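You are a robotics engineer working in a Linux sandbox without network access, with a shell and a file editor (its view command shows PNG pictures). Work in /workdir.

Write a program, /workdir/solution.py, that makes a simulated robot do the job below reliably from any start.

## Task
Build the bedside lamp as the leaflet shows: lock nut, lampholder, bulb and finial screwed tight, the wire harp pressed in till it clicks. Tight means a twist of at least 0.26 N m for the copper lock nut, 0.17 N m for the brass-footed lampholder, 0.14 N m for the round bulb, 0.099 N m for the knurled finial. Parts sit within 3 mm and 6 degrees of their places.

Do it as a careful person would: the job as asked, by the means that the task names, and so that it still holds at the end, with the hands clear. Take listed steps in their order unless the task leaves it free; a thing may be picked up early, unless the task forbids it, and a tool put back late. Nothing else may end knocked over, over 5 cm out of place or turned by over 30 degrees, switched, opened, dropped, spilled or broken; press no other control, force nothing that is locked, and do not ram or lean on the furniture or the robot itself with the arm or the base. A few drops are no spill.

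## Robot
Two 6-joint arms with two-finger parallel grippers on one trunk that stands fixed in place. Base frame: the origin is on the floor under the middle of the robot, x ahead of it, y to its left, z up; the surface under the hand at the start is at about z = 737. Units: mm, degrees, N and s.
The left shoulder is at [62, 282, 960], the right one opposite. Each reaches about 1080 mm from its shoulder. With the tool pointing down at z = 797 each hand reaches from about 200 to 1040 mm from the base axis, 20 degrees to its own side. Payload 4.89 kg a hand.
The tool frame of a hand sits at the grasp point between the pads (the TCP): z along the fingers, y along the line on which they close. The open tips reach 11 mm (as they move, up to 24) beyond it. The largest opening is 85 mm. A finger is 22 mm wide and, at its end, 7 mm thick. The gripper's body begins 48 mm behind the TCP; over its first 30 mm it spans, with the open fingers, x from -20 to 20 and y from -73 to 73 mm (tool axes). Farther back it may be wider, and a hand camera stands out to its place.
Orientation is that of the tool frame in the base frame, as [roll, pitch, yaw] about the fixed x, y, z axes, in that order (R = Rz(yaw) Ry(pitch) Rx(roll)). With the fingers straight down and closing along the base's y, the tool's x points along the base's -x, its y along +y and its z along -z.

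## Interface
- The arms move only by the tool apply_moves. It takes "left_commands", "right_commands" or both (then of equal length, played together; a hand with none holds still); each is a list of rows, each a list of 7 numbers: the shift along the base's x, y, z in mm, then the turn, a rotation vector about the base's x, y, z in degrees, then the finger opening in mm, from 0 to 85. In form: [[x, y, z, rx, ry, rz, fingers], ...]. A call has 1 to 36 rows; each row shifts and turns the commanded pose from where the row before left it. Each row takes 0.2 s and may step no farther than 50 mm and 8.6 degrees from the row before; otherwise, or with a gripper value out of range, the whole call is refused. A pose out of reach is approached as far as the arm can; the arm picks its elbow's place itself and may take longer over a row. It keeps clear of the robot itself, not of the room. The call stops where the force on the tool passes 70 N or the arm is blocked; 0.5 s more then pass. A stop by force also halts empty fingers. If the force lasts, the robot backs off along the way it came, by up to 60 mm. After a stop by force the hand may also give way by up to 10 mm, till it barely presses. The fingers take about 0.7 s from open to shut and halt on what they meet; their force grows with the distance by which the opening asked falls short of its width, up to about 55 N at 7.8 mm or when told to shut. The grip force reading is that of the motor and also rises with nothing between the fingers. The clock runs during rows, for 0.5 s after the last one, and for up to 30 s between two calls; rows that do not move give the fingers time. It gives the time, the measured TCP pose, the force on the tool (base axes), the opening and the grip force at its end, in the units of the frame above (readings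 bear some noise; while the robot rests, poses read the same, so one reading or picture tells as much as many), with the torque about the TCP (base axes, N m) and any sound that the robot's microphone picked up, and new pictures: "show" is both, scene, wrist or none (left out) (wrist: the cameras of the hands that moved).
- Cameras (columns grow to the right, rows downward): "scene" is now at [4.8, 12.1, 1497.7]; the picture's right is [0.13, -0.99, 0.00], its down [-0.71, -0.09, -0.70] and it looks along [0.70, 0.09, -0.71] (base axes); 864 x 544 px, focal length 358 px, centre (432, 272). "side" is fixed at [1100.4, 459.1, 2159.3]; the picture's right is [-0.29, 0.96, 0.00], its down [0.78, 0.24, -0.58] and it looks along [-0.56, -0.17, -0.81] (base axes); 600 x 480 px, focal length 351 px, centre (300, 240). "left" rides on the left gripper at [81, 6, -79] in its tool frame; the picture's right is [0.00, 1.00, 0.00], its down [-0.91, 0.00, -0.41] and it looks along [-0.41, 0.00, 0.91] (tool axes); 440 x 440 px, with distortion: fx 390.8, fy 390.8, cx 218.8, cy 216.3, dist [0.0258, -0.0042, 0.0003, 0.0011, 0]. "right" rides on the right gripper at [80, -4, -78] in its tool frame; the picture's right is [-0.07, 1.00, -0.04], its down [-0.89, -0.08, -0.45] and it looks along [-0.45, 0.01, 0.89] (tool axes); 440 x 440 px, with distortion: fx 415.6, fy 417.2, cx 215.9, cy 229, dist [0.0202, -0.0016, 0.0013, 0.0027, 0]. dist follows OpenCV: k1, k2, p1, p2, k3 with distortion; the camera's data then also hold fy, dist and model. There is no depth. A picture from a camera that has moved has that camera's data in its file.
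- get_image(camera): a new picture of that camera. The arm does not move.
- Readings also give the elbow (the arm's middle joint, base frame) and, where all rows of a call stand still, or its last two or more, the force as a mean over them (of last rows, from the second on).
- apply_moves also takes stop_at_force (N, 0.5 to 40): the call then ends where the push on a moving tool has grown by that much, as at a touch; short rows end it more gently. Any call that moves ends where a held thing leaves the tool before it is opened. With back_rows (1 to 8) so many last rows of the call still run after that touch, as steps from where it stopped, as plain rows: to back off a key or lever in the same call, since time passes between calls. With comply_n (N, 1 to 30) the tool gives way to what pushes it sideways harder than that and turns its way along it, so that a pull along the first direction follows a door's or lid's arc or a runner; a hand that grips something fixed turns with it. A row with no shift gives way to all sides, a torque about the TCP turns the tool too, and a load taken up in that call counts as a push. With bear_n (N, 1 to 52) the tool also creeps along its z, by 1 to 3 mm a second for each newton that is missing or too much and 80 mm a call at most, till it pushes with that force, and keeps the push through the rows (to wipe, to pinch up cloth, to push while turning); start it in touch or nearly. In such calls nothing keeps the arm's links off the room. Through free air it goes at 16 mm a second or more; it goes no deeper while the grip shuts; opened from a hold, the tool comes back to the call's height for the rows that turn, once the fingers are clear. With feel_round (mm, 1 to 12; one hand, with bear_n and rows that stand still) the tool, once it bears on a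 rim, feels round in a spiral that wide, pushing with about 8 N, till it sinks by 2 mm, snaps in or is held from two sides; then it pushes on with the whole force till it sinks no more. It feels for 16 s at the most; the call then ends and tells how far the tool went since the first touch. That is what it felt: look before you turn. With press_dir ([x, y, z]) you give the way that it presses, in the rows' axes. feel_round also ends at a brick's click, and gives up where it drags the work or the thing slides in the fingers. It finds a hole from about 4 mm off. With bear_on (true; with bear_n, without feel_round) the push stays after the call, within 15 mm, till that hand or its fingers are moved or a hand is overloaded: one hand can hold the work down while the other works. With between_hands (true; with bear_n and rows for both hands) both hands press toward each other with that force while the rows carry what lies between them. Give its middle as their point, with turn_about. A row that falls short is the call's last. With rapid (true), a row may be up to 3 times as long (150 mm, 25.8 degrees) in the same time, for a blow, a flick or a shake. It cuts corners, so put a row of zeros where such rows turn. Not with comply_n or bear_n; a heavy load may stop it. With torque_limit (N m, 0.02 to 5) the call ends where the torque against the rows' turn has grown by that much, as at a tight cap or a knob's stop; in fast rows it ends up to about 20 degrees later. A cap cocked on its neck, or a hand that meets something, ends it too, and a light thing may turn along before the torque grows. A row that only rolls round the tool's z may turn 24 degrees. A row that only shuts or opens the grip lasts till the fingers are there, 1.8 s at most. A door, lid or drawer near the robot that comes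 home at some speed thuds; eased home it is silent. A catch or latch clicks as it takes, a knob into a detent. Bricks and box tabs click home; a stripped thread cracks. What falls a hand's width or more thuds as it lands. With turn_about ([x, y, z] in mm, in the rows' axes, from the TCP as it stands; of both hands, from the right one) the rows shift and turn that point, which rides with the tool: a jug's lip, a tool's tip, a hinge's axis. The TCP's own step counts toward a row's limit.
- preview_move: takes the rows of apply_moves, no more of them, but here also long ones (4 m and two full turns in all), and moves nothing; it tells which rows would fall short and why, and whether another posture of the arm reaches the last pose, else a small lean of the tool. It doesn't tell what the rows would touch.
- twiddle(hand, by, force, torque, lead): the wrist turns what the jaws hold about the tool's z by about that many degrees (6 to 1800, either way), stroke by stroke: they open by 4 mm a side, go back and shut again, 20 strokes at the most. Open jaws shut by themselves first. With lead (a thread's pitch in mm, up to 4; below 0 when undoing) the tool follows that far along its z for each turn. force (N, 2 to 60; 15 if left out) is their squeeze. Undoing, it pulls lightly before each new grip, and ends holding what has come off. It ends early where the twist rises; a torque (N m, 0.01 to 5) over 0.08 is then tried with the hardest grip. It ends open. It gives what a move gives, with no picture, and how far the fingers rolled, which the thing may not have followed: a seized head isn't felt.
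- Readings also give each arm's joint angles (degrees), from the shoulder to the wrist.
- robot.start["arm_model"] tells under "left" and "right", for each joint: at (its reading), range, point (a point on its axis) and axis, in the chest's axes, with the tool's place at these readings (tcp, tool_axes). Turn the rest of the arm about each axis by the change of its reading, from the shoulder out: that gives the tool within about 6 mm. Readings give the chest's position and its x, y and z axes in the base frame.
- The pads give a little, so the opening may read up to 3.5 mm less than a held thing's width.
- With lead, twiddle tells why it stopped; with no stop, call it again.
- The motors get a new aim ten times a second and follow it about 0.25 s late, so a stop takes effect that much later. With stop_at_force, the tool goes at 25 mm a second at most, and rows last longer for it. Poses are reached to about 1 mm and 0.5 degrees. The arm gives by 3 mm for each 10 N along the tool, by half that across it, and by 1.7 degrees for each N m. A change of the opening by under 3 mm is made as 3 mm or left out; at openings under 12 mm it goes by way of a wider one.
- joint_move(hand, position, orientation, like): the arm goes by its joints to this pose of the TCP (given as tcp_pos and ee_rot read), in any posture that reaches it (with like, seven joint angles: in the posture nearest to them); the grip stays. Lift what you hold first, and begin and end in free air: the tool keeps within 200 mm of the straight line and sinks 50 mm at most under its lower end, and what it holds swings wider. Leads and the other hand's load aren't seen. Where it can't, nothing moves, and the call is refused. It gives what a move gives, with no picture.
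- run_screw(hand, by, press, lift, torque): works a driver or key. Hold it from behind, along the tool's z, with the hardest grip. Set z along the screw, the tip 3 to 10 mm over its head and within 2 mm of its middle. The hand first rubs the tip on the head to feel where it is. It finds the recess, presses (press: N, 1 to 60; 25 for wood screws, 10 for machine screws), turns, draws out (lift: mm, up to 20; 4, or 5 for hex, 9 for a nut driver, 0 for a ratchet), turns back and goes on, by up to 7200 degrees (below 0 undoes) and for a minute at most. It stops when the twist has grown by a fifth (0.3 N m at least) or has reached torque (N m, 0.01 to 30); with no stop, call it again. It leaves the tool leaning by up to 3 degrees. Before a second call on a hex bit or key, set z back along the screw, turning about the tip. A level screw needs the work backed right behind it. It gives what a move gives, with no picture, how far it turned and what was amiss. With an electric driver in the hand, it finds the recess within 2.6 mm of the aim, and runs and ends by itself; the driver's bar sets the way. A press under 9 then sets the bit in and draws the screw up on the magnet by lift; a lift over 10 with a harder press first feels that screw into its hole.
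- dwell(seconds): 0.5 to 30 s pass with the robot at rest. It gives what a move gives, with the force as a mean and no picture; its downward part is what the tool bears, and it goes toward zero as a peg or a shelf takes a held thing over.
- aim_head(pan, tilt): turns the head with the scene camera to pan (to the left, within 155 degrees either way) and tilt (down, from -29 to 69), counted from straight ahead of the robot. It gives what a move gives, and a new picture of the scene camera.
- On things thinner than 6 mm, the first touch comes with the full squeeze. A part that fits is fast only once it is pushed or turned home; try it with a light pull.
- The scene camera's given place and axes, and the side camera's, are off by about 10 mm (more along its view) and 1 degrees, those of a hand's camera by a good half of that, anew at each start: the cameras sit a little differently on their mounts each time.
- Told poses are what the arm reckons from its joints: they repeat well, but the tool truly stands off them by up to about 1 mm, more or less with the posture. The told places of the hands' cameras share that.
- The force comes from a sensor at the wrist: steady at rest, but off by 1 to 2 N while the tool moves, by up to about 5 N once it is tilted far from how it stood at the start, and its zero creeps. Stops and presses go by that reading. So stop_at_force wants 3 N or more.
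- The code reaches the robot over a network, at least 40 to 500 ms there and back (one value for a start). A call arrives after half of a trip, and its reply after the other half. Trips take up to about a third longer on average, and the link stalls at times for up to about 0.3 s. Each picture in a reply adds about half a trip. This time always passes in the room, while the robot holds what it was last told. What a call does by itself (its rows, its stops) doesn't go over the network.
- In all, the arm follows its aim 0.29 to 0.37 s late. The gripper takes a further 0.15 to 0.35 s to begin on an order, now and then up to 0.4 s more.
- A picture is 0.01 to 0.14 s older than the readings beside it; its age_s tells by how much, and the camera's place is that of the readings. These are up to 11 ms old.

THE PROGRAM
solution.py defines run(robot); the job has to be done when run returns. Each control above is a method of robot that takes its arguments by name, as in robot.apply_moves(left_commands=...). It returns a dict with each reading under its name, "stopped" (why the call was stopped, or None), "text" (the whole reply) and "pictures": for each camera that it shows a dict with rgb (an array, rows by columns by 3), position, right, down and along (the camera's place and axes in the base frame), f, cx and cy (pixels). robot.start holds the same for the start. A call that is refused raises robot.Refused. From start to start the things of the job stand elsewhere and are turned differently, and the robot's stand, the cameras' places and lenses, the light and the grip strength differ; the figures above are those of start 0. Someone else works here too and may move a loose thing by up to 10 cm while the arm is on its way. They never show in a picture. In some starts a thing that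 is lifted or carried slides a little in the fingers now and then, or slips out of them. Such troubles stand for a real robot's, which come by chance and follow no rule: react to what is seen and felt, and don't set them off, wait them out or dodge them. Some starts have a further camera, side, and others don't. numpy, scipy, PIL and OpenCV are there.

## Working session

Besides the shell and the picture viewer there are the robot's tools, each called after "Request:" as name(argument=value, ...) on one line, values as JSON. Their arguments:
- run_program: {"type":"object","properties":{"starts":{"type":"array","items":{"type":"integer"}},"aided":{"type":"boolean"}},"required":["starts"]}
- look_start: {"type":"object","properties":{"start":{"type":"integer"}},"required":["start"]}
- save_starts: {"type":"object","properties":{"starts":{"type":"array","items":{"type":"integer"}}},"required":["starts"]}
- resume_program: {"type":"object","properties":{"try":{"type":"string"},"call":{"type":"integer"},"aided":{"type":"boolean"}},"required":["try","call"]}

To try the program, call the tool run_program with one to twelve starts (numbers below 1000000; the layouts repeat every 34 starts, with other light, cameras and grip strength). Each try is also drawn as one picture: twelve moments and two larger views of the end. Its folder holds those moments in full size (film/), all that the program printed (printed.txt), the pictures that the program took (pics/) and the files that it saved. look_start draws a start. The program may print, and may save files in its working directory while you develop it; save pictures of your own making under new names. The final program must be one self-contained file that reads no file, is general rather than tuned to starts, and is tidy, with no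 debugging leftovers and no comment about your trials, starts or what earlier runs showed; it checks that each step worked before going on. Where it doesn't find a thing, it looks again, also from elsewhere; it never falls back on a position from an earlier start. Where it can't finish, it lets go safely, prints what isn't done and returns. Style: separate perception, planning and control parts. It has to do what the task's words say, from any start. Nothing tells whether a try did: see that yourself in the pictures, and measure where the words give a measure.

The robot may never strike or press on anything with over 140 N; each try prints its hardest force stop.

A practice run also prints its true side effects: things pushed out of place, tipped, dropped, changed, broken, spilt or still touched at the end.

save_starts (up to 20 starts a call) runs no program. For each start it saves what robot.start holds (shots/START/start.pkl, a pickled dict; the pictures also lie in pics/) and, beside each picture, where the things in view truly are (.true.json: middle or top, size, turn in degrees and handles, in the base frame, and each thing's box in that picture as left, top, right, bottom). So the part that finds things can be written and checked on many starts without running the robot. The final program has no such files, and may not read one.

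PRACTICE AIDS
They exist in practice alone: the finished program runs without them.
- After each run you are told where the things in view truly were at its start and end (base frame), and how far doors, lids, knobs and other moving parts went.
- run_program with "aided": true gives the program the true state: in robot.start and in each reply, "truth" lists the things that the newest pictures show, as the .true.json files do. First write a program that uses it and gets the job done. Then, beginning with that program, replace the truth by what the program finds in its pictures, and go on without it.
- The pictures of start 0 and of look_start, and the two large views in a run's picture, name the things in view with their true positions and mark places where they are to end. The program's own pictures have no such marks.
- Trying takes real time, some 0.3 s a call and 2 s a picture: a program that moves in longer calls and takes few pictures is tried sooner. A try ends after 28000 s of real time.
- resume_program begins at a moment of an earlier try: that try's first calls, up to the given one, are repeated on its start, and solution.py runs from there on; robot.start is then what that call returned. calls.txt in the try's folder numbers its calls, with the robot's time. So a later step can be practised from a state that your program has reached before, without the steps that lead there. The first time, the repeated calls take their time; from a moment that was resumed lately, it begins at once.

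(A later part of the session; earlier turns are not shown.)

```bash
cd /workdir; sed -n 430,825p src/20_perception.py
```

```text
        for yaw in np.arange(0, period, step):
            yield turn(Z * yaw) @ turn(X * tilt)


def evenly(weights, count):
    """Indices of so many samples, spread by their weights."""
    return np.searchsorted(np.cumsum(weights), (np.arange(count) + 0.5) / count * weights.sum())


class Scanner:
    """Slides the look that a resting thing would have over one view, tile by tile, at half size."""

    TILE, PAD, DIRECTIONS = 44, 110, 12
    FULL = 127  # the value in its maps that stands for a perfect match

    def __init__(self, view):
        self.view = view
        su, sv = view.slopes
        tensor = np.dstack([(su * su - sv * sv).sum(2), (2 * su * sv).sum(2), (su * su + sv * sv).sum(2) + 1])
        tensor = cv2.GaussianBlur(tensor, (0, 0), 1.0)[::2, ::2]
        clear = view.clear[::2, ::2]
        angles = np.arange(self.DIRECTIONS) * 2 * np.pi / self.DIRECTIONS
        maps = [np.maximum((tensor[..., 0] * np.cos(a) + tensor[..., 1] * np.sin(a)) / tensor[..., 2], -0.6)
                for a in angles]
        maps += [agreement(view.tones[::2, ::2], paint) for paint in range(len(MATERIALS))]
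        padded = np.zeros((len(maps), *np.add(clear.shape, 2 * self.PAD)), np.int8)
        self.maps = padded[:, self.PAD:-self.PAD, self.PAD:-self.PAD]
        self.maps[:] = np.round(np.array(maps, 'f') * clear * self.FULL)
        self.windows = np.lib.stride_tricks.sliding_window_view(padded, (self.TILE,) * 2, (1, 2))

    def blank(self, thing):
        """Leaves out what a known thing accounts for."""
        pixels = self.view.project(thing.points)[0]
        u, v = (pixels[self.view.shows(pixels)] / 2).round().astype(int).T
        taken = np.zeros(self.maps.shape[1:], np.uint8)
        taken[v, u] = 1
        self.maps[:self.DIRECTIONS] *= cv2.erode(cv2.dilate(taken, np.ones((5, 5))), np.ones((3, 3))) == 0

    def tiles(self, kind):
        """Corners of the tiles that hold both edges and the kind's main colour."""
        paint = np.bincount(kind.shape.spots[:, 6].astype(int)).argmax()
        busy = cv2.dilate(cv2.blur(self.maps[:self.DIRECTIONS].max(0) / self.FULL, (7, 7)), np.ones((5, 5)))
        hope = cv2.blur(self.maps[self.DIRECTIONS + paint] / self.FULL, (5, 5)) * busy
        return [np.array([u, v]) for v in range(0, hope.shape[0], self.TILE) for u in range(0, hope.shape[1], self.TILE)
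                if hope[v:v + self.TILE, u:u + self.TILE].max() > 0.17]

    def guesses(self, kind, scene, tilts):
        """The best match, with its merit, in each tile that shows a wanted part of the table."""
        found = []
        things = [Thing(kind, Pose(R=R), scene.scale).resting(Z * scene.table) for R in resting_axes(kind, tilts)]
        height = things[0].place(kind.shape.spots[:, :3])[:, 2].mean()
        for corner in self.tiles(kind):
            spot = self.view.on_level(2 * corner + self.TILE, height)[0]
            if scene.may_hold_parts(spot, 70):
                matches = [self.match(thing.at(thing.pose.shifted(level(spot)))) for thing in things]
                found.append(max(matches, key=first))
        return [(merit, thing) for merit, thing in found if merit > 0.02 and scene.may_hold_parts(thing.middle)]

    def match(self, thing):
        view = self.view
        edges = facing_edges(thing, view)
        sight = unit(thing.pose.inverse(view.pose.p))
        edges = edges[evenly(length(edges[:, 3:6] - np.outer(edges[:, 3:6] @ sight, sight)), 64)]
        points, areas, paints = facing_skin(thing, view)
        chosen = evenly(areas, 20)
        ends = thing.place(np.vstack([edges[:, :3], edges[:, :3] + edges[:, 3:6]]))
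        pixels = view.project(np.vstack([ends, points[chosen]]))[0]
        along = pixels[64:128] - pixels[:64]
        angles = np.arctan2(-along[:, 0], along[:, 1])
        layers = np.round(angles / np.pi * self.DIRECTIONS).astype(int) % self.DIRECTIONS
        lengthwise = np.cos(2 * angles - np.angle(np.exp(2j * angles).sum()))
        lengthwise = lengthwise > np.clip(0, *np.percentile(lengthwise, [15, 85]))
        corners = np.round(pixels / 2).astype(int) - self.TILE // 2 + self.PAD
        u, v = np.clip(corners, 0, min(self.windows.shape[1:3]) - 1).T
        lines = self.windows[layers, v[:64], u[:64]]
        colours = self.windows[self.DIRECTIONS + paints[chosen], v[128:], u[128:]]
        merit = np.minimum(lines[lengthwise].mean(0), lines[~lengthwise].mean(0)) * colours.mean(0) / self.FULL ** 2
        slide = 2 * (np.array(np.unravel_index(merit.argmax(), merit.shape))[::-1] - self.TILE // 2)
        anchor = np.median(ends, axis=0)
        shift = view.on_level(view.project(anchor[None])[0] + slide, anchor[2])[0] - anchor
        return merit.max(), thing.at(thing.pose.shifted(shift))


def resting_freedom(thing):
    """The ways in which a thing that rests on the table can be placed."""
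    tilt = (20 if thing.kind.rolls else min(1.5, 35 / thing.reach)) if thing.lying else 0
    return Freedom((6, 6, 4 if tilt > 5 else 0.5), (tilt, tilt, 15 if thing.lying or thing.kind.period else 0),
                   pivot=thing.handle if thing.kind.rolls else None)


def roll_evidence(sight, thing):
    return sight.detail(thing) + (sight.ribbing(thing) if thing.kind.name == 'bulb' else 0)


def best_roll(sight, thing, table):
    """A sphere turned about its centre till its cap or bore lies where the pictures show one."""
    views = sorted(sight.of(thing), key=lambda pair: -Outline(thing, *pair).weights.sum())[:6]
    sight = Sight([view for view, _ in views], sight.others)

    def merit(guess):
        return roll_evidence(sight, guess) + 0.1 * (abs(guess.tilt - thing.kind.rests[0]) < 3)

    def rolled(yaw, tilt):
        return thing.at(thing.pose.turned(swing(thing.pose.axis, turn(Z * yaw) @ turn(Y * tilt) @ Z), thing.handle))

    best = [(merit(thing), thing)]
    for tilt in thing.kind.rolls:
        guesses = [rolled(yaw, tilt) for yaw in np.arange(0, 360, 5 / max(np.sin(np.radians(tilt)), 0.01))]
        best = sorted(best + [(merit(guess), guess) for guess in guesses if guess.pose.p[2] > table - 3], key=first)[-3:]
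        if best[-1][0] > 2:
            break
    return max((rolled(bearing(guess.pose.axis) + yaw, guess.tilt + tilt)
                for _, guess in best for yaw in (0, -2, 2) for tilt in (0, -3, 3)), key=merit)


class Search:
    """Looks through some views for things that rest on the table, beside those already known."""

    def __init__(self, views, known):
        self.sight = Sight(views)
        self.scanners = [Scanner(view) for view in views if view.pose.axis[2] < -0.7]
        for thing in known:
            self.claim(thing)

    def claim(self, thing):
        self.sight.others.append(thing)
        for scanner in self.scanners:
            scanner.blank(thing)

    def find(self, kind, scene, tilts, freedom=None, hints=()):
        """The likeliest thing of this kind in the views, with its score; (0, None) if there is none."""
        guesses = [guess for scanner in self.scanners for guess in scanner.guesses(kind, scene, tilts)]
        taken = {*self.sight.others, *scene.loose, *(thing for thing in scene.mistaken if thing.kind is kind)}

        def free(thing):
            return not any(overlap(thing, other) for other in taken)

        guesses = [guess for guess in guesses if free(guess[1])]
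        score, found = 0, None
        for rank, starts in enumerate([hints, *itertools.islice(gather(guesses, 20 if freedom else 7), 9)]):
            if rank > 3 and score > SURE:
                break
            for start in starts:
                thing = self.sight.fit(start, freedom or resting_freedom(start), (9, 5, 2.5, 1.5)[not freedom:])
                score, found = max((score, found), (self.sight.score(thing), thing), key=first)
        if score > LIKELY and kind.rolls and any(tilts):
            found = best_roll(self.sight, found, scene.table)
        return score, found


def gather(guesses, within):
    """Groups of unlike guesses for one place, the place with the most votes first."""
    guesses = sorted(guesses, key=first, reverse=True)
    while guesses:
        votes = np.array([merit for merit, _ in guesses]) ** 2
        centres = np.array([thing.handle if thing.kind.rolls else thing.middle for _, thing in guesses])
        apart = cdist(centres, centres)
        gaps = apart[((apart < within) @ votes + votes).argmax()]
        starts = []
        for (_, thing), gap in zip(guesses, gaps):
            if gap < within and all(length(thing.pose.p - other.pose.p) > 2.5 or not np.allclose(thing.pose.R, other.pose.R)
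                                    for other in starts):
                starts.append(thing)
        yield starts[:4]
        guesses = [guess for guess, gap in zip(guesses, gaps) if gap > within + 3]


def harp_in(block, sight):
    """The harp that stands in one end of the block, with its score."""
    fits = []
    for yaw in (0, 180):
        pose = block.pose @ Pose(R=turn(Z * yaw)) @ Pose(np.array(HARP_IN_BLOCK) * block.scale)
        fits.append(sight.fit(Thing(KINDS['harp'], pose, block.scale), Freedom((2, 2, 1), (2, 2, 2), pivot=pose.p)))
    return max(((sight.score(thing), thing) for thing in fits), key=first)


def find_leaflet(spots, table):
    """The leaning sheet on which most of the spots lie, a little oversized, or None."""
    spots = spots[(spots[:, 2] > table + 15) & (spots[:, 2] < table + LEAFLET_LENGTH)]
    if len(spots) < 30:
        return None
    a, b, c = spots[np.random.default_rng(0).integers(len(spots), size=(3, 200))]
    normals = unit(np.cross(b - a, c - a))
    on = abs(spots @ normals.T - (a * normals).sum(1)) < 4 * (length(normals) > 0.5)
    spots = spots[on[:, on.sum(0).argmax()]]
    spots = spots[length(spots - np.median(spots, axis=0)) < LEAFLET_LENGTH]
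    middle = spots.mean(0)
    normal = np.linalg.svd(spots - middle, full_matrices=False)[2][2]
    normal *= np.sign(normal[2])
    across = unit(np.cross(Z, normal))
    up = np.cross(normal, across)
    low, high = np.percentile((spots - middle) @ across, [1, 99])
    foot = middle + across * (low + high) / 2 + up * (table - middle[2]) / max(up[2], 0.3)
    half = (high - low) / 2 + 30
    sheet = Shape(box((-half, 0, -3), (half, LEAFLET_LENGTH, 0), 'white'))
    return Thing(Kind('leaflet', sheet), Pose(foot, np.c_[across, up, normal]), 1.0)


def adjust(camera, views, things, known):
    """Fits the camera's mount together with the places of upright things, the table's height and
    the kit's scale; returns the last two."""
    things = list(things)
    sights = [Sight(views, [other for other in known if other is not thing]) for thing in things]
    spread = np.r_[[2] * 3, np.radians([0.3] * 3), 5, 0.03, [3] * (2 * len(things))]
    moved = np.zeros(len(spread))
    for reach in (3.5, 2.5, 1.5, 1.5):
        rows = []
        for i, (thing, sight) in enumerate(zip(things, sights)):
            for outline in sight.outlines(thing):
                eye, pull, (gaps, trust) = outline.view.pose, outline.pull(), outline.gaps(reach)
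                own = np.zeros((len(pull), len(things), 2))
                own[:, i] = pull[:, :2]
                rows.append(np.c_[-pull @ eye.R, np.cross(pull, outline.points - eye.p) @ eye.R, pull[:, 2],
                                  ((outline.points - thing.pose.p) * pull).sum(1), own.reshape(len(pull), -1),
                                  gaps, trust * outline.weights / np.sqrt(outline.weights.sum() + 100)])
        if not rows:
            break
        rows = np.vstack(rows)
        step = robust_step(rows[:, :-2] * spread, rows[:, -2], rows[:, -1], reach / 2.5, moved)
        moved += step
        step = step * spread
        camera.mount = camera.mount @ Pose(step[:3], turn(np.degrees(step[3:6])))
        things = [Thing(thing.kind, thing.pose.shifted(np.r_[shift, step[6]]), thing.scale * (1 + step[7]))
                  for thing, shift in zip(things, step[8:].reshape(-1, 2))]
    return things[0].pose.p[2], things[0].scale


def overlap(a, b):
    """Whether the two things would stand in each other. The harp's bow may lie round anything."""
    if length(a.middle - b.middle) > a.reach + b.reach:
        return False
    small, large = sorted((a, b), key=lambda thing: thing.reach * (thing.kind.name != 'harp'))
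    core = small.handle if small.kind.name == 'harp' else small.middle
    depth = cv2.pointPolygonTest(large.footprint, tuple(core[:2]), True)
    return depth > (14 if KINDS['bulb'] in (a.kind, b.kind) else -2)


class Scene:
    """What is known of the table: the loose parts, the lamp as far as it is built and the fixtures."""

    def __init__(self):
        self.table, self.scale = 737, 0.975  # first guesses, till they are measured
        self.leaflet = self.block = self.lamp = None
        self.loose = []
        self.mistaken = []  # finds that a close look did not bear out
        self.fumbled = []  # tool poses at which a grasp has failed
        self.surroundings = None  # height map of what stands beside the kit
        self.site = None  # where the lamp is about to be moved
        self.waiting_arm = None  # posture of an arm that holds something aside

    def things(self, *without):
        return [thing for thing in (self.leaflet, self.block, self.lamp, *self.loose) if thing and thing not in without]

    @property
    def bench(self):
        """The frame of the work place."""
        return Pose(self.block.pose.p, turn(Z * wrap(bearing(self.block.pose.R[:, 1]), 180)))

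    def may_hold_parts(self, point, margin=0):
        """Whether the point is on this kit's part of the bench and not behind its leaflet."""
        across, _, before = self.leaflet.pose.inverse(point) if self.leaflet else (0, 0, 0)
        if before < -margin - 15 and abs(across) < self.leaflet.reach / 2:
            return False
        if not self.block:
            return abs(across) < 470 + margin and 420 - margin < point[0] < 1150 + margin
        place = self.bench.inverse(point)[:2]
        return (place > OWN_BENCH[0] - margin).all() and (place < OWN_BENCH[1] + margin).all()

    def swap(self, old, new):
        self.loose = [thing for thing in self.loose if thing is not old] + ([new] if new else [])

    def refine(self, by_camera):
        """Settles the cameras' mounts, the table's height and the kit's scale, and fits everything anew."""
        standing = [self.lamp] + [thing for thing in self.loose if not thing.lying and thing.kind.period != 180]
        table, scale = np.mean([adjust(camera, views, standing, self.things()) for camera, views in by_camera.items()], 0)
        views = [view for own in by_camera.values() for view in own]

        def anew(thing):
            start = Thing(thing.kind, thing.pose.shifted(Z * (table - self.table)), scale / APPARENT_SCALE)
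            return Sight(views, self.things(thing)).fit(start, resting_freedom(thing))

        self.lamp, self.block, *self.loose = [anew(thing) for thing in (self.lamp, self.block, *self.loose)]
        self.table, self.scale = table, scale / APPARENT_SCALE

    def on_lamp(self, kind, height, yaw=0.0):
        """A part of this kind on the lamp's axis, at a nominal height."""
        place = np.r_[self.lamp.pose.p[:2], self.lamp.pose.p[2] + height * self.scale]
        return Thing(kind, Pose(place, self.lamp.pose.R @ turn(Z * yaw)), self.scale)

    def lamp_with(self, kind, height, axes):
        """The lamp with one more part. The first part that isn't round gives the lamp its heading."""
        lamp = self.lamp
        pose = lamp.pose if lamp.kind.period else Pose(lamp.pose.p, turn(Z * bearing(axes[:, 0])))
        part = kind.shape.solid(Pose(Z * height, turn(Z * bearing(pose.R.T @ axes[:, 0]))))
        return Thing(replace(lamp.kind, shape=Shape(lamp.shape.solid(), part), period=lamp.kind.period or kind.period),
                     pose, lamp.scale)


def sight_resting(sight, thing):
    """The thing as it is seen to rest at about the place expected, or None if it isn't there."""
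    freedom = resting_freedom(thing)
    turns = np.minimum(freedom.turn, (1.5, 1.5, 10))
    backing, seen = sight.track(thing, replace(freedom, shift=(6, 6, 0.5), turn=turns))
    rolled_on = thing.rolled and length(seen.handle - thing.handle) > 3
    return seen if backing > BACKED and not rolled_on else None


def comes_to_rest(thing, table):
    """How a part that is let go on the table ends: one that leans a little rocks upright on its lowest point."""
    if thing.tilt > 35:
        return thing.resting(np.r_[thing.middle[:2], table])
    pose = thing.pose.turned(swing(thing.pose.axis, Z), thing.points[thing.points[:, 2].argmin()])
    return thing.at(Pose(np.r_[pose.p[:2], table], pose.R))


def find_on_lamp(sight, scene, step, felt):
    """The step's part at the height on the lamp that the views bear out best; None if it is neither felt nor seen."""
    kind = step.kind
    heights = np.arange(step.seat, step.entry + 2, 2.0)
    yaws = {'harp': (0,), 'shade': (30, 90), 'saddle': range(0, 180, 5)}.get(kind.name, (0,))
    guesses = [scene.on_lamp(kind, height, yaw) for height in heights for yaw in yaws]
    part = max(guesses, key=lambda guess: sight.backing(guess) * (0.3 + sight.hue(guess)))
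    sway = 3 if kind.name in ('harp', 'shade') else 0.5
    turns = (sway, sway, 8 if kind.period else 0)
    part = sight.fit(part, Freedom((0.7, 0.7, 2), turns, pivot=part.place(Z * part.shape.height)))
    return part if sight.backing(part) > (BACKED / 2 if felt else WELL_BACKED) else None


def sits_right(scene, step, part, home=False):
    """Whether the part is down where it should be once it is set on, or screwed home."""
    place = scene.on_lamp(step.kind, step.seat if home else step.landing)
    return part is not None and part.tilt < 7 and part.pose.p[2] < place.pose.p[2] + 3


def centre_on_lamp(sight, scene, part):
    """The part on the lamp, placed by fitting both together; the lamp's place is updated too."""
    both = scene.lamp_with(part.kind, (part.pose.p[2] - scene.lamp.pose.p[2]) / scene.scale, part.pose.R)
    scene.lamp = scene.lamp.at(locate_lamp(sight, both)[1].pose)
    part = part.at(Pose(np.r_[scene.lamp.pose.p[:2], part.pose.p[2]]))
    return sight.fit(part, Freedom((0.5, 0.5, 1)))


def locate_lamp(sight, lamp):
    """The lamp fitted to the views, with its backing. It keeps its heading, which most views don't show."""
    return sight.track(lamp, Freedom((4, 4, 0.7)), good=0.3, tries=6)


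def turn_to_saddle(sight, lamp):
    """The lamp turned to the heading that its saddle shows, or None if no heading stands out."""
    def turned(yaw):
        return lamp.at(lamp.pose @ Pose(R=turn(Z * yaw)))

    def saddle_on(whole):
        return Thing(KINDS['saddle'], Pose(whole.place(Z * SADDLE_SEAT), whole.pose.R), whole.scale)

    def beside(whole):
        return Sight(sight.views, [*sight.others, whole])

    yaws = np.arange(-90, 90, 3)
    backings = np.array([beside(whole).backing(saddle_on(whole), 300) for whole in map(turned, yaws)])
    yaw = yaws[backings.argmax()]
    saddle = beside(turned(yaw)).fit(saddle_on(turned(yaw)), Freedom((0.7, 0.7, 1), (0, 0, 3)))
    rival = backings[abs(wrap(yaws - yaw, 180)) > 15].max()
    if beside(turned(yaw)).backing(saddle, 300) < max(BACKED, rival + 0.1):
        return None
    return turned(bearing(lamp.pose.R.T @ saddle.pose.R[:, 0]))


def locate_held(views, held):
    """The pose in the hand of what it holds, with its backing.

    It may have slid outward between the pads or swivelled, but the less it has moved, the likelier a fit is.
    One camera tells little of the distance, so a small change of that is discounted.
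    """
    def merit(fit):
        slide, swivel = fit.handle - held.handle, turn_vector(fit.pose.R @ held.pose.R.T)
        return sight.backing(fit, expected) - 0.006 * (length(slide) + length(swivel) + 8 * max(-slide @ ray - 1, 0))

    def refit(pose):
        start = held.at(pose)
        return sight.fit(start, replace(freedom, turn=(sway, 2, sway), pivot=start.handle), (8, 4, 2.5, 1.5))

    sight = Sight(view.from_tool() for view in views)
    expected = extent(sight.outlines(held))
    if expected < 160 * len(views):
        return 0, held
    ray = unit((held.handle - sight.views[0].pose.p) * [1, 0, 1])
    sway = 5 if held.kind.rolls or held.kind.period else 0.7
    freedom = Freedom((3, 1, 2), (sway, 7, sway), 0.005, np.c_[np.cross(Y, ray), Y, ray], held.handle)
    slides = [turn(Y * angle) @ ray * way for way in (4, 8) for angle in range(-90, 91, 30)]
    found = max(sight.track(held, freedom)[1], *map(refit, [held.pose, *map(held.pose.shifted, slides)]), key=merit)
    if held.kind.name == 'harp':
        swivels = [turn([0, nod, 0]) @ turn(found.pose.axis * yaw) for nod in (-4, 0, 4) for yaw in range(-15, 16, 5)]
        found = max(found, *(refit(found.pose.turned(swivel, found.handle)) for swivel in swivels), key=merit)
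    doubt = np.clip(0.7 * (found.handle - held.handle) @ ray, -1.5, 1)
    return sight.backing(found), found.at(found.pose.shifted(-doubt * ray))
```

```bash
cd /workdir; cat src/50_job.py
```

```text
# ======================================================================================
# The job
# ======================================================================================

ATTEMPTS = 9  # at each step
BUMPS = 1  # how often an arm may run into something before the job is given up
SEARCH_ORDER = ('shade', 'harp', 'cup', 'barrel', 'ball', 'cone', 'nut', 'ring', 'bulb', 'lampholder', 'saddle',
                'sleeve', 'finial')  # the most telling first, so that they are not taken for others


class Job:
    def __init__(self, robot):
        readings = dict(robot.start)
        self.arms = {hand: Arm(robot, readings, hand) for hand in SIDES}
        self.scene = Scene()
        self.steps = list(STEPS)  # those still to do
        self.mounted = None  # the part of the present step, once it is on the lamp
        self.fast = False  # whether the lamp has been felt or heard to hold it
        self.at_lamp = False  # whether the lamp has been worked on since it was last checked
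        self.last_seen = None  # where a part was when it went missing
        self.harp_home = None
        self.bumps = 0

    # ---- Moving about

    def travel(self, arm, goal, opening=None):
        """Takes the arm to a pose, after the other has made way unless it holds something."""
        other = self.arms[other_hand(arm.hand)]
        if not other.grasp and length(other.pose.p - parking(other.hand).p) > 10:
            self.drive(other, parking(other.hand))
        self.drive(arm, goal, opening)

    def drive(self, arm, goal, opening=None):
        other = self.arms[other_hand(arm.hand)]
        legs = plan_route(Terrain(self.scene), arm.hand, arm.aim, goal, opening or arm.opening,
                          arm.grasp and arm.grasp.held, posture(other.hand, other.pose, slack=180).spheres)
        if not legs:
            raise Snag(f'the {arm.hand} hand has no free way')
        if opening and abs(opening - arm.fingers) > 2:
            if len(legs) > 1 and legs[0].plumb:
                arm.follow([legs.pop(0)])
            arm.set_fingers(opening)
        arm.follow(legs, 0.75 if arm.grasp else 1)
        if arm.grasp and not arm.holds(arm.grasp):
            raise Snag(f'the {arm.grasp.held.kind.name} has slipped')

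    def rise(self, arm):
        """Lifts the hand straight up to where it can look at what is under it."""
        rise = max((up for up in range(15, HOVER + 1, 10) if posture(arm.hand, arm.pose.shifted(Z * up), 3)), default=10)
        arm.follow([Leg(arm.aim, arm.aim.shifted(Z * rise))], 0.5)

    def look_from(self, hand, poses):
        views = []
        for pose in poses:
            self.travel(self.arms[hand], pose, WIDE_OPEN)
            views.append(self.arms[hand].look())
        return views

    def look_at(self, target, distance, tilts=(-15, 10, 35), count=2):
        return self.look_from(*plan_looks(self.scene, target, distance, tilts, count))

    def sweep(self):
        """Pictures of the whole kit."""
        top = max((thing.points[:, 2].max() for thing in self.scene.things(self.scene.leaflet)), default=0)
        height = max(self.scene.table + 310, top + 40)
        return [view for hand in ('right', 'left') for view in self.look_from(hand, survey_poses(hand, height))]

    # ---- Finding things

    def survey(self):
        """Calibrates the cameras and finds the table, the fixtures, the lamp's foot and the parts."""
        scene = self.scene = Scene()
        views = self.sweep()
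        by_camera = {arm.camera: [view for view in views if view.camera is arm.camera] for arm in self.arms.values()}
        spots = np.vstack([calibrate(*pair) for pair in by_camera.items()])
        for pair in by_camera.items():
            balance(*pair)
        scene.leaflet = find_leaflet(spots, scene.table)
        search = Search(views, scene.things())
        score, scene.lamp = search.find(KINDS['foot'], scene, (0,), Freedom((15, 15, 10), scale=0.04))
        if score < LIKELY:
            raise Snag("the lamp's foot is not to be seen")
        scene.table, scene.scale = scene.lamp.pose.p[2], scene.lamp.scale
        search.claim(scene.lamp)
        score, scene.block = search.find(KINDS['block'], scene, (0,))
        if score < LIKELY:
            raise Snag("the harp's block is not to be seen")
        search.claim(scene.block)
        doubtful = [scene.loose.index(thing) for thing in self.collect(search, fallen=False)]
        scene.refine(by_camera)
        scene.surroundings = Terrain.around(scene.bench)
        self.restock([scene.loose[i] for i in doubtful])

    def missing(self):
        """The kinds of the parts that are still needed and whose place is not known."""
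        known = [*self.scene.loose, self.mounted, *(arm.load for arm in self.arms.values())]
        lacking = Counter(step.kind for step in self.steps) - Counter(thing.kind for thing in known if thing)
        return sorted(lacking.elements(), key=lambda kind: SEARCH_ORDER.index(kind.name))

    def collect(self, search, fallen):
        """Adds the missing parts that the search finds to the scene, the sure ones first; returns the others."""
        scene, doubtful = self.scene, []
        for least in (SURE, LIKELY):
            for kind in self.missing():
                score, thing = harp_in(scene.block, search.sight) if kind.name == 'harp' else (0, None)
                if score < LIKELY:
                    score, thing = search.find(kind, scene, kind.rests + kind.fallen * fallen)
                if score > least:
                    scene.swap(None, thing)
                    if score > SURE:
                        search.claim(thing)
                    if score <= SURE or thing.rolled:
                        doubtful.append(thing)
        return doubtful

    def confirm(self, doubtful):
        """Looks closely at doubtful finds, and keeps what bears the look; returns the near misses with their scores."""
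        scene, near_misses = self.scene, []
        for thing in doubtful:
            search = Search(self.look_at(thing.middle, 170, count=5 if thing.rolled else 3), scene.things(*doubtful))
            scene.swap(thing, None)
            score, found = search.find(thing.kind, scene, thing.kind.rests + thing.kind.fallen, hints=[thing])
            same = score > LIKELY and length(found.middle - thing.middle) < 30
            if score > (CONFIRMED if same else SURE + 0.1):
                scene.swap(None, found)
            if not same or score <= CONFIRMED:
                scene.mistaken.append(thing)
                near_misses += [(score, found)] if same else []
        return near_misses

    def restock(self, doubtful=()):
        """Finds the missing parts: round where one was last seen, then all over the table, then from closer by.

        A faint find counts only if nothing better turns up anywhere.
        """
        scene = self.scene
        near_misses = self.confirm(doubtful)
        rounds = [self.sweep] + [partial(self.look_at, spot, 240) for spot in search_spots(scene)]
        if self.last_seen is not None:
            rounds.insert(0, partial(self.look_at, np.r_[self.last_seen[:2], scene.table], 330, count=3))
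        for take_views in rounds:
            if self.missing():
                search = Search(take_views(), scene.things())
                for _ in range(3):
                    doubtful = self.collect(search, fallen=True)
                    near_misses += self.confirm(doubtful)
                    if not doubtful:
                        break
        for _, thing in sorted(near_misses, key=first, reverse=True):
            if thing.kind in self.missing() and not any(overlap(thing, other) for other in scene.loose):
                scene.swap(None, thing)
        self.last_seen, scene.mistaken = None, []
        if self.missing():
            raise Snag(f'the {self.missing()[0].name} is not to be seen')

    def recount(self):
        """Forgets the parts that are no longer seen where they were."""
        scene, views = self.scene, self.sweep()
        for thing in scene.loose:
            scene.swap(thing, sight_resting(Sight(views, scene.things(thing)), thing))

    def check_lamp(self, step):
        """Finds the lamp again, and the present step's part if that is on it."""
        scene = self.scene
        for _ in range(2):
            views = self.look_at(scene.lamp.place(Z * (step.landing + step.kind.shape.height)), 240, (30, 10), 3)
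            sight = Sight(views, scene.things(scene.lamp))
            backing, lamp = locate_lamp(sight, scene.lamp)
            if backing > BACKED:
                scene.lamp = lamp.kind.period and turn_to_saddle(sight, lamp) or lamp
                self.mounted, self.at_lamp = find_on_lamp(Sight(views, [scene.lamp]), scene, step, self.fast), False
                return
            score, lamp = Search(self.sweep(), scene.things(scene.lamp)).find(scene.lamp.kind, scene, (0,))
            scene.lamp = lamp if score > LIKELY else scene.lamp
        raise Snag('the lamp does not stand where it can be seen')

    def sight_saddle(self):
        """Measures the heading of the saddle, which turns a little while the parts above it are tightened."""
        scene = self.scene
        sight = Sight(self.look_at(scene.lamp.place(Z * SADDLE_SEAT), 220, count=3), scene.things(scene.lamp))
        backing, lamp = locate_lamp(sight, scene.lamp)
        lamp = backing > BACKED and turn_to_saddle(sight, lamp)
        if not lamp:
            self.at_lamp = True
            raise Snag('the saddle is not to be seen')
        scene.lamp = lamp

    def inspect(self, step, arm, home=False):
        """Lifts the hand off the part on the lamp and makes sure that this sits where it should."""
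        scene = self.scene
        self.rise(arm)
        self.mounted = find_on_lamp(Sight([arm.look()], [scene.lamp]), scene, step, self.fast)
        if not sits_right(scene, step, self.mounted, home):
            self.check_lamp(step)
        if not sits_right(scene, step, self.mounted, home):
            raise Snag(f'the {step.kind.name} does not sit in its place')

    # ---- Handling parts

    def take(self, grasp):
        """Hovers over a part, aims afresh by what it sees there, and grips it; returns the arm."""
        scene, arm, thing = self.scene, self.arms[grasp.hand], grasp.thing
        self.travel(arm, grasp.tool.shifted(Z * HOVER), grasp.opening)
        seen = sight_resting(Sight([arm.look()], scene.things(thing)), thing)
        if thing is scene.lamp:
            self.at_lamp, scene.lamp = True, seen or thing
        else:
            scene.swap(thing, seen)
        self.last_seen = thing.middle
        grasp = seen and length(seen.handle - thing.handle) < 6 and regrasp(grasp, seen, scene.table)
        if not grasp or Leg(arm.pose, grasp.tool).steps(1e9, 12) > 1:
            raise Snag(f'the {thing.kind.name} is not where it was')
        scene.fumbled.append(grasp.tool)
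        arm.close_on(grasp)
        scene.fumbled.pop()
        scene.swap(seen, None)
        if thing.kind.name == 'harp' and not self.harp_home and not seen.lying:
            self.harp_home = seen.pose
        return arm

    def sight_load(self, arm, views):
        backing, held = locate_held(views, arm.grasp.held)
        if backing > BACKED:
            arm.grasp = replace(arm.grasp, held=held)

    def leave(self, arm, expected):
        """Lets go of the part and looks whether it rests as expected; one that may have turned is searched for anew."""
        scene, unsure = self.scene, expected.rolled or arm.grasp.nudges
        self.last_seen = expected.middle
        arm.let_go()
        self.rise(arm)
        if not unsure:
            scene.swap(None, sight_resting(Sight([arm.look()], scene.things()), expected))

    def set_down(self, arm, goal):
        """Sets the part on the table, allowing for how it has moved in the fingers where the hand has room for that."""
        planned = arm.grasp.tool_for(goal)
        self.travel(arm, planned.shifted(Z * 30))
        if not arm.grasp.nudges:
            self.sight_load(arm, [arm.look()])
        tool = arm.grasp.tool_for(goal)
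        cramped = Terrain(self.scene).cost(arm.hand, tool.shifted(Z * 3), arm.grasp.width + FINGER_ROOM) == np.inf
        arm.settle((planned if cramped else tool).shifted(Z * 25))
        arm.feel(arm.aim.shifted(-Z * 29), slowly=9)
        self.leave(arm, comes_to_rest(arm.load, self.scene.table))

    def shift(self, move):
        """Moves a part to another spot, unless the closing fingers only turn it where it lies."""
        arm = self.take(move.grasp)
        if arm.empty:
            self.leave(arm, arm.load)
        else:
            self.rise(arm)
            self.set_down(arm, move.goal)

    def put_back(self, arm):
        """Frees a hand: what the lamp holds fast stays there, the harp goes into its block, the rest on a free spot."""
        scene, load = self.scene, arm.load
        arm.rest()
        on_lamp = self.at_lamp and load.pose.p[2] < scene.on_lamp(load.kind, self.steps[0].entry + 2).pose.p[2]
        if load.kind.name == 'foot' or arm.empty or (on_lamp and arm.feel(arm.aim.shifted(Z * 12), slowly=12)):
            self.last_seen = load.middle
            arm.let_go()
        elif load.kind.name == 'harp' and not arm.grasp.thing.lying:
            mouth = self.harp_home.shifted(Z * (BLOCK.height - HARP_IN_BLOCK[2]) * scene.scale)
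            self.travel(arm, arm.grasp.tool_for(mouth).shifted(Z * 12))
            self.sight_load(arm, [arm.look()])
            enter(arm, mouth, 6)
            lower(arm, self.harp_home.p[2])
            self.leave(arm, arm.load)
        else:
            terrain = Terrain(scene)
            rest = comes_to_rest(arm.grasp.thing, scene.table)
            options = plan_set_down(terrain, free_spots(scene, terrain, arm.hand, load.reach), arm.grasp, rest.pose.R)
            self.set_down(arm, options[0][1] if options else arm.grasp.tool @ arm.grasp.held.pose)

    def make_room(self, thing):
        """Frees a part that no hand can get at: holds the harp aside, or moves a neighbour well away."""
        scene = self.scene
        near = neighbours(scene, thing)
        for other in near:
            moves = other.kind.name == 'harp' and plan_harp_aside(scene, other, thing)
            if moves:
                helper = self.take(moves[0].grasp)
                self.rise(helper)
                self.travel(helper, helper.grasp.tool_for(moves[0].goal))
                self.shift(moves[1])
                return self.put_back(helper)
        for other in near:
            move = other.kind.name != 'harp' and plan_shifting(
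                scene, plan_grasps(scene, other), lambda after, moved: moved not in neighbours(after, thing))
            if move:
                return self.shift(move)
        self.last_seen = thing.middle
        scene.swap(thing, None)
        raise Snag(f'no hand can get at the {thing.kind.name}')

    def clear_away(self, parts):
        """Moves one of the parts to a free spot, or makes room for that."""
        move = next(filter(None, (plan_shifting(self.scene, plan_grasps(self.scene, part)) for part in parts)), None)
        if move:
            self.shift(move)
        else:
            self.make_room(parts[0])

    # ---- Building

    def bring_lamp_near(self, clear_way):
        """Draws the lamp to where a hand can work on it from above; moves parts out of its way only if asked to."""
        scene = self.scene
        for _ in range(12):
            if reach_of(scene.lamp.pose.p)[0] < WORKING_REACH:
                break
            self.restock()
            site, in_way = plan_site(scene)
            if site is None or (in_way and not clear_way):
                break
            scene.site = site
            if in_way:
                self.clear_away(in_way)
            else:
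                self.slide_lamp(site)
        scene.site = None

    def slide_lamp(self, site):
        scene = self.scene
        grasp = plan_sliding(scene, site)
        if not grasp:
            raise Snag('no hand can move the lamp')
        arm = self.take(grasp)
        height = arm.pose.p[2]
        arm.shift(Z * 9)
        blocked = arm.feel(arm.aim.shifted(level(site - scene.lamp.pose.p)), force=3 * TOUCH)
        arm.shift(Z * (height - arm.aim.p[2]))
        scene.lamp = scene.lamp.at(Pose(np.r_[arm.load.handle[:2], scene.lamp.pose.p[2]], scene.lamp.pose.R))
        arm.let_go()
        self.rise(arm)
        if blocked:
            raise Snag('the lamp met something on its way')
        self.at_lamp = False

    def fetch(self, step):
        """Gets the step's part into a hand so that it can go on the lamp; returns the arm."""
        scene = self.scene
        for _ in range(8):
            self.restock()
            parts = [thing for thing in scene.loose if thing.kind is step.kind]
            moves = [move for move in (plan_part(scene, step, part) for part in parts) if move]
            move = min(moves, key=lambda option: (option.goal is not None, option.grasp.cost), default=None)
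            if move and not move.goal:
                arm = self.take(move.grasp)
                self.rise(arm)
                return arm
            if move:
                self.shift(move)
            elif reach_of(scene.lamp.pose.p)[0] > WORKING_REACH and plan_grasps(scene, parts[0]):
                self.bring_lamp_near(clear_way=True)
            else:
                self.make_room(parts[0])
        raise Snag(f'the {step.kind.name} cannot be brought into a good grip')

    def sight_lamp(self, arm, views):
        """Updates the part's place in the hand and, if the same pictures show enough of it, the lamp's place."""
        scene = self.scene
        self.sight_load(arm, views[-2:] if len(views) < 3 else views[-1:])
        sight = Sight(views)
        if extent(sight.outlines(scene.lamp)) > 150:
            backing, lamp = locate_lamp(sight, scene.lamp)
            if backing < BACKED:
                raise Snag('the lamp is not where it was')
            scene.lamp = lamp

    def line_up(self, step, arm):
        """Holds the part over the lamp and measures both; returns the heading for the part, and the views."""
        scene = self.scene
        for _ in range(4):
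            before, views = arm.grasp.held.pose, []
            cost, yaw = plan_seating(scene, Terrain(scene), step, arm.grasp)
            if cost == np.inf:
                break
            for pose in plan_sightings(scene, arm.grasp, scene.on_lamp(step.kind, step.entry, yaw)):
                self.travel(arm, pose)
                views.append(arm.look())
            self.at_lamp = True
            self.sight_lamp(arm, views)
            change = before.inverse @ arm.grasp.held.pose
            if length(change.p) < 6 and length(turn_vector(change.R)) < 5:
                return yaw, views
        raise Snag(f'the {step.kind.name} lies badly in the hand')

    def put_on(self, step, arm):
        """Brings the held part over the lamp, lines it up by sight, sets it on and lets go."""
        scene, kind = self.scene, step.kind
        yaw, views = self.line_up(step, arm)
        self.travel(arm, arm.grasp.tool_for(scene.on_lamp(kind, scene.lamp.shape.height + 25, yaw).pose))
        if scene.lamp.shape.height > step.entry + 10:
            if arm.feel(arm.grasp.tool_for(scene.on_lamp(kind, step.entry + 9, yaw).pose), slowly=0):
                raise Snag(f'the {kind.name} met the lamp too early')
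            self.sight_lamp(arm, views + [arm.look()])
        mouth = scene.on_lamp(kind, step.entry, yaw).pose
        if kind.perches:
            start_thread(arm, mouth, step.thread)
            self.fast = True
        else:
            height = scene.on_lamp(kind, step.landing).pose.p[2]
            enter(arm, mouth, 5)
            if kind.name == 'harp':
                press_till_click(arm, arm.load.pose.p[2] - height + 4)
                self.fast = True
            elif not lower(arm, height) and step.thread and not arm.feel(arm.aim.shifted(-Z * 4)):
                raise Snag(f'the {kind.name} has not met its thread')
        arm.let_go()
        self.inspect(step, arm)

    def screw_home(self, step):
        """Centres a hand on the part that rests on its thread and screws it tight."""
        scene, thread = self.scene, step.thread
        grasp = plan_screwing(scene, self.mounted)
        arm = self.arms[grasp.hand]
        self.at_lamp = True
        self.travel(arm, grasp.tool.turned(turn(-Z * 110), grasp.tool.p).shifted(Z * 35), grasp.opening + 20)
        views = [arm.look()]
        for _ in range(2):
            arm.roll(-120, 23)
            arm.rest()
            views.append(arm.look())
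        part = centre_on_lamp(Sight(views), scene, self.mounted)
        grasp = plan_screwing(scene, part)
        arm.set_fingers(grasp.opening)
        arm.settle(Pose(grasp.tool.p + Z * 35, tool_axes(tool_yaw(arm.pose))))
        if arm.feel(Pose(grasp.tool.p, arm.pose.R)):
            raise Snag(f'the hand met something above the {step.kind.name}')
        arm.settle(Pose(grasp.tool.p, tool_axes(tool_yaw(arm.pose))))
        self.fast = False
        twist = screw_down(arm, grasp, thread, thread.travel / thread.pitch * 360 - START_TURN * step.kind.perches)
        self.fast = True
        arm.set_fingers(grasp.opening)
        self.inspect(step, arm, home=True)
        if arm.catch == 'open':
            raise Snag('the harp has popped out')
        print(f'The {step.kind.name} is tight at {twist:.2f} N m.')

    def build(self, step):
        """Carries out one step of the leaflet, from wherever an earlier attempt left it."""
        scene = self.scene
        if self.mounted and not self.fast and not sits_right(scene, step, self.mounted):
            scene.swap(None, self.mounted)
            self.mounted = None
        if not self.mounted:
            self.fast = False
            if not scene.lamp.kind.period:
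                self.bring_lamp_near(clear_way=step.kind.name == 'saddle')
            for _ in range(4):
                self.restock()
                parts = shut_in(scene, step)
                if not parts:
                    break
                self.clear_away(parts)
            if step.kind.name == 'harp':
                self.sight_saddle()
            self.put_on(step, self.fetch(step))
        if step.thread:
            self.screw_home(step)
        scene.lamp = scene.lamp_with(step.kind, step.seat, self.mounted.pose.R)
        self.steps, self.mounted, self.fast, self.at_lamp = self.steps[1:], None, False, False

    def free_hands(self):
        for arm in sorted(self.arms.values(), key=lambda one: bool(one.grasp and one.load.kind.name == 'harp')):
            if arm.grasp:
                self.put_back(arm)
            elif arm.fingers < arm.opening - 1:
                arm.set_fingers(arm.opening + FINGER_ROOM)

    def succeeds(self, action):
        """Carries out an action; tells whether that worked, and says what was amiss if not."""
        try:
            action()
            return True
        except Exception as trouble:
            print(f'{type(trouble).__name__}: {trouble}.')
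            self.bumps += isinstance(trouble, Bump)
            return False

    def persist(self, action):
        """Tries an action till it works, putting things in order between the attempts; tells whether it did."""
        def attempt(count):
            self.free_hands()
            if count % 3 == 2:
                self.recount()
            if self.at_lamp:
                self.check_lamp(self.steps[0])
            action()

        return any(self.succeeds(partial(attempt, count)) for count in range(ATTEMPTS) if self.bumps <= BUMPS)

    def withdraw(self):
        """Lets go of everything and takes the hands clear."""
        for action in (self.free_hands, *(partial(self.drive, arm, parking(hand)) for hand, arm in self.arms.items())):
            any(self.succeeds(action) for _ in range(3))

    def run(self):
        going = self.persist(self.survey)
        while going and self.steps:
            going = self.persist(partial(self.build, self.steps[0]))
        self.withdraw()
        print('Not done: ' + ', '.join(step.kind.name for step in self.steps) + '.' if self.steps else 'The lamp is built.')


def run(robot):
    Job(robot).run()
```

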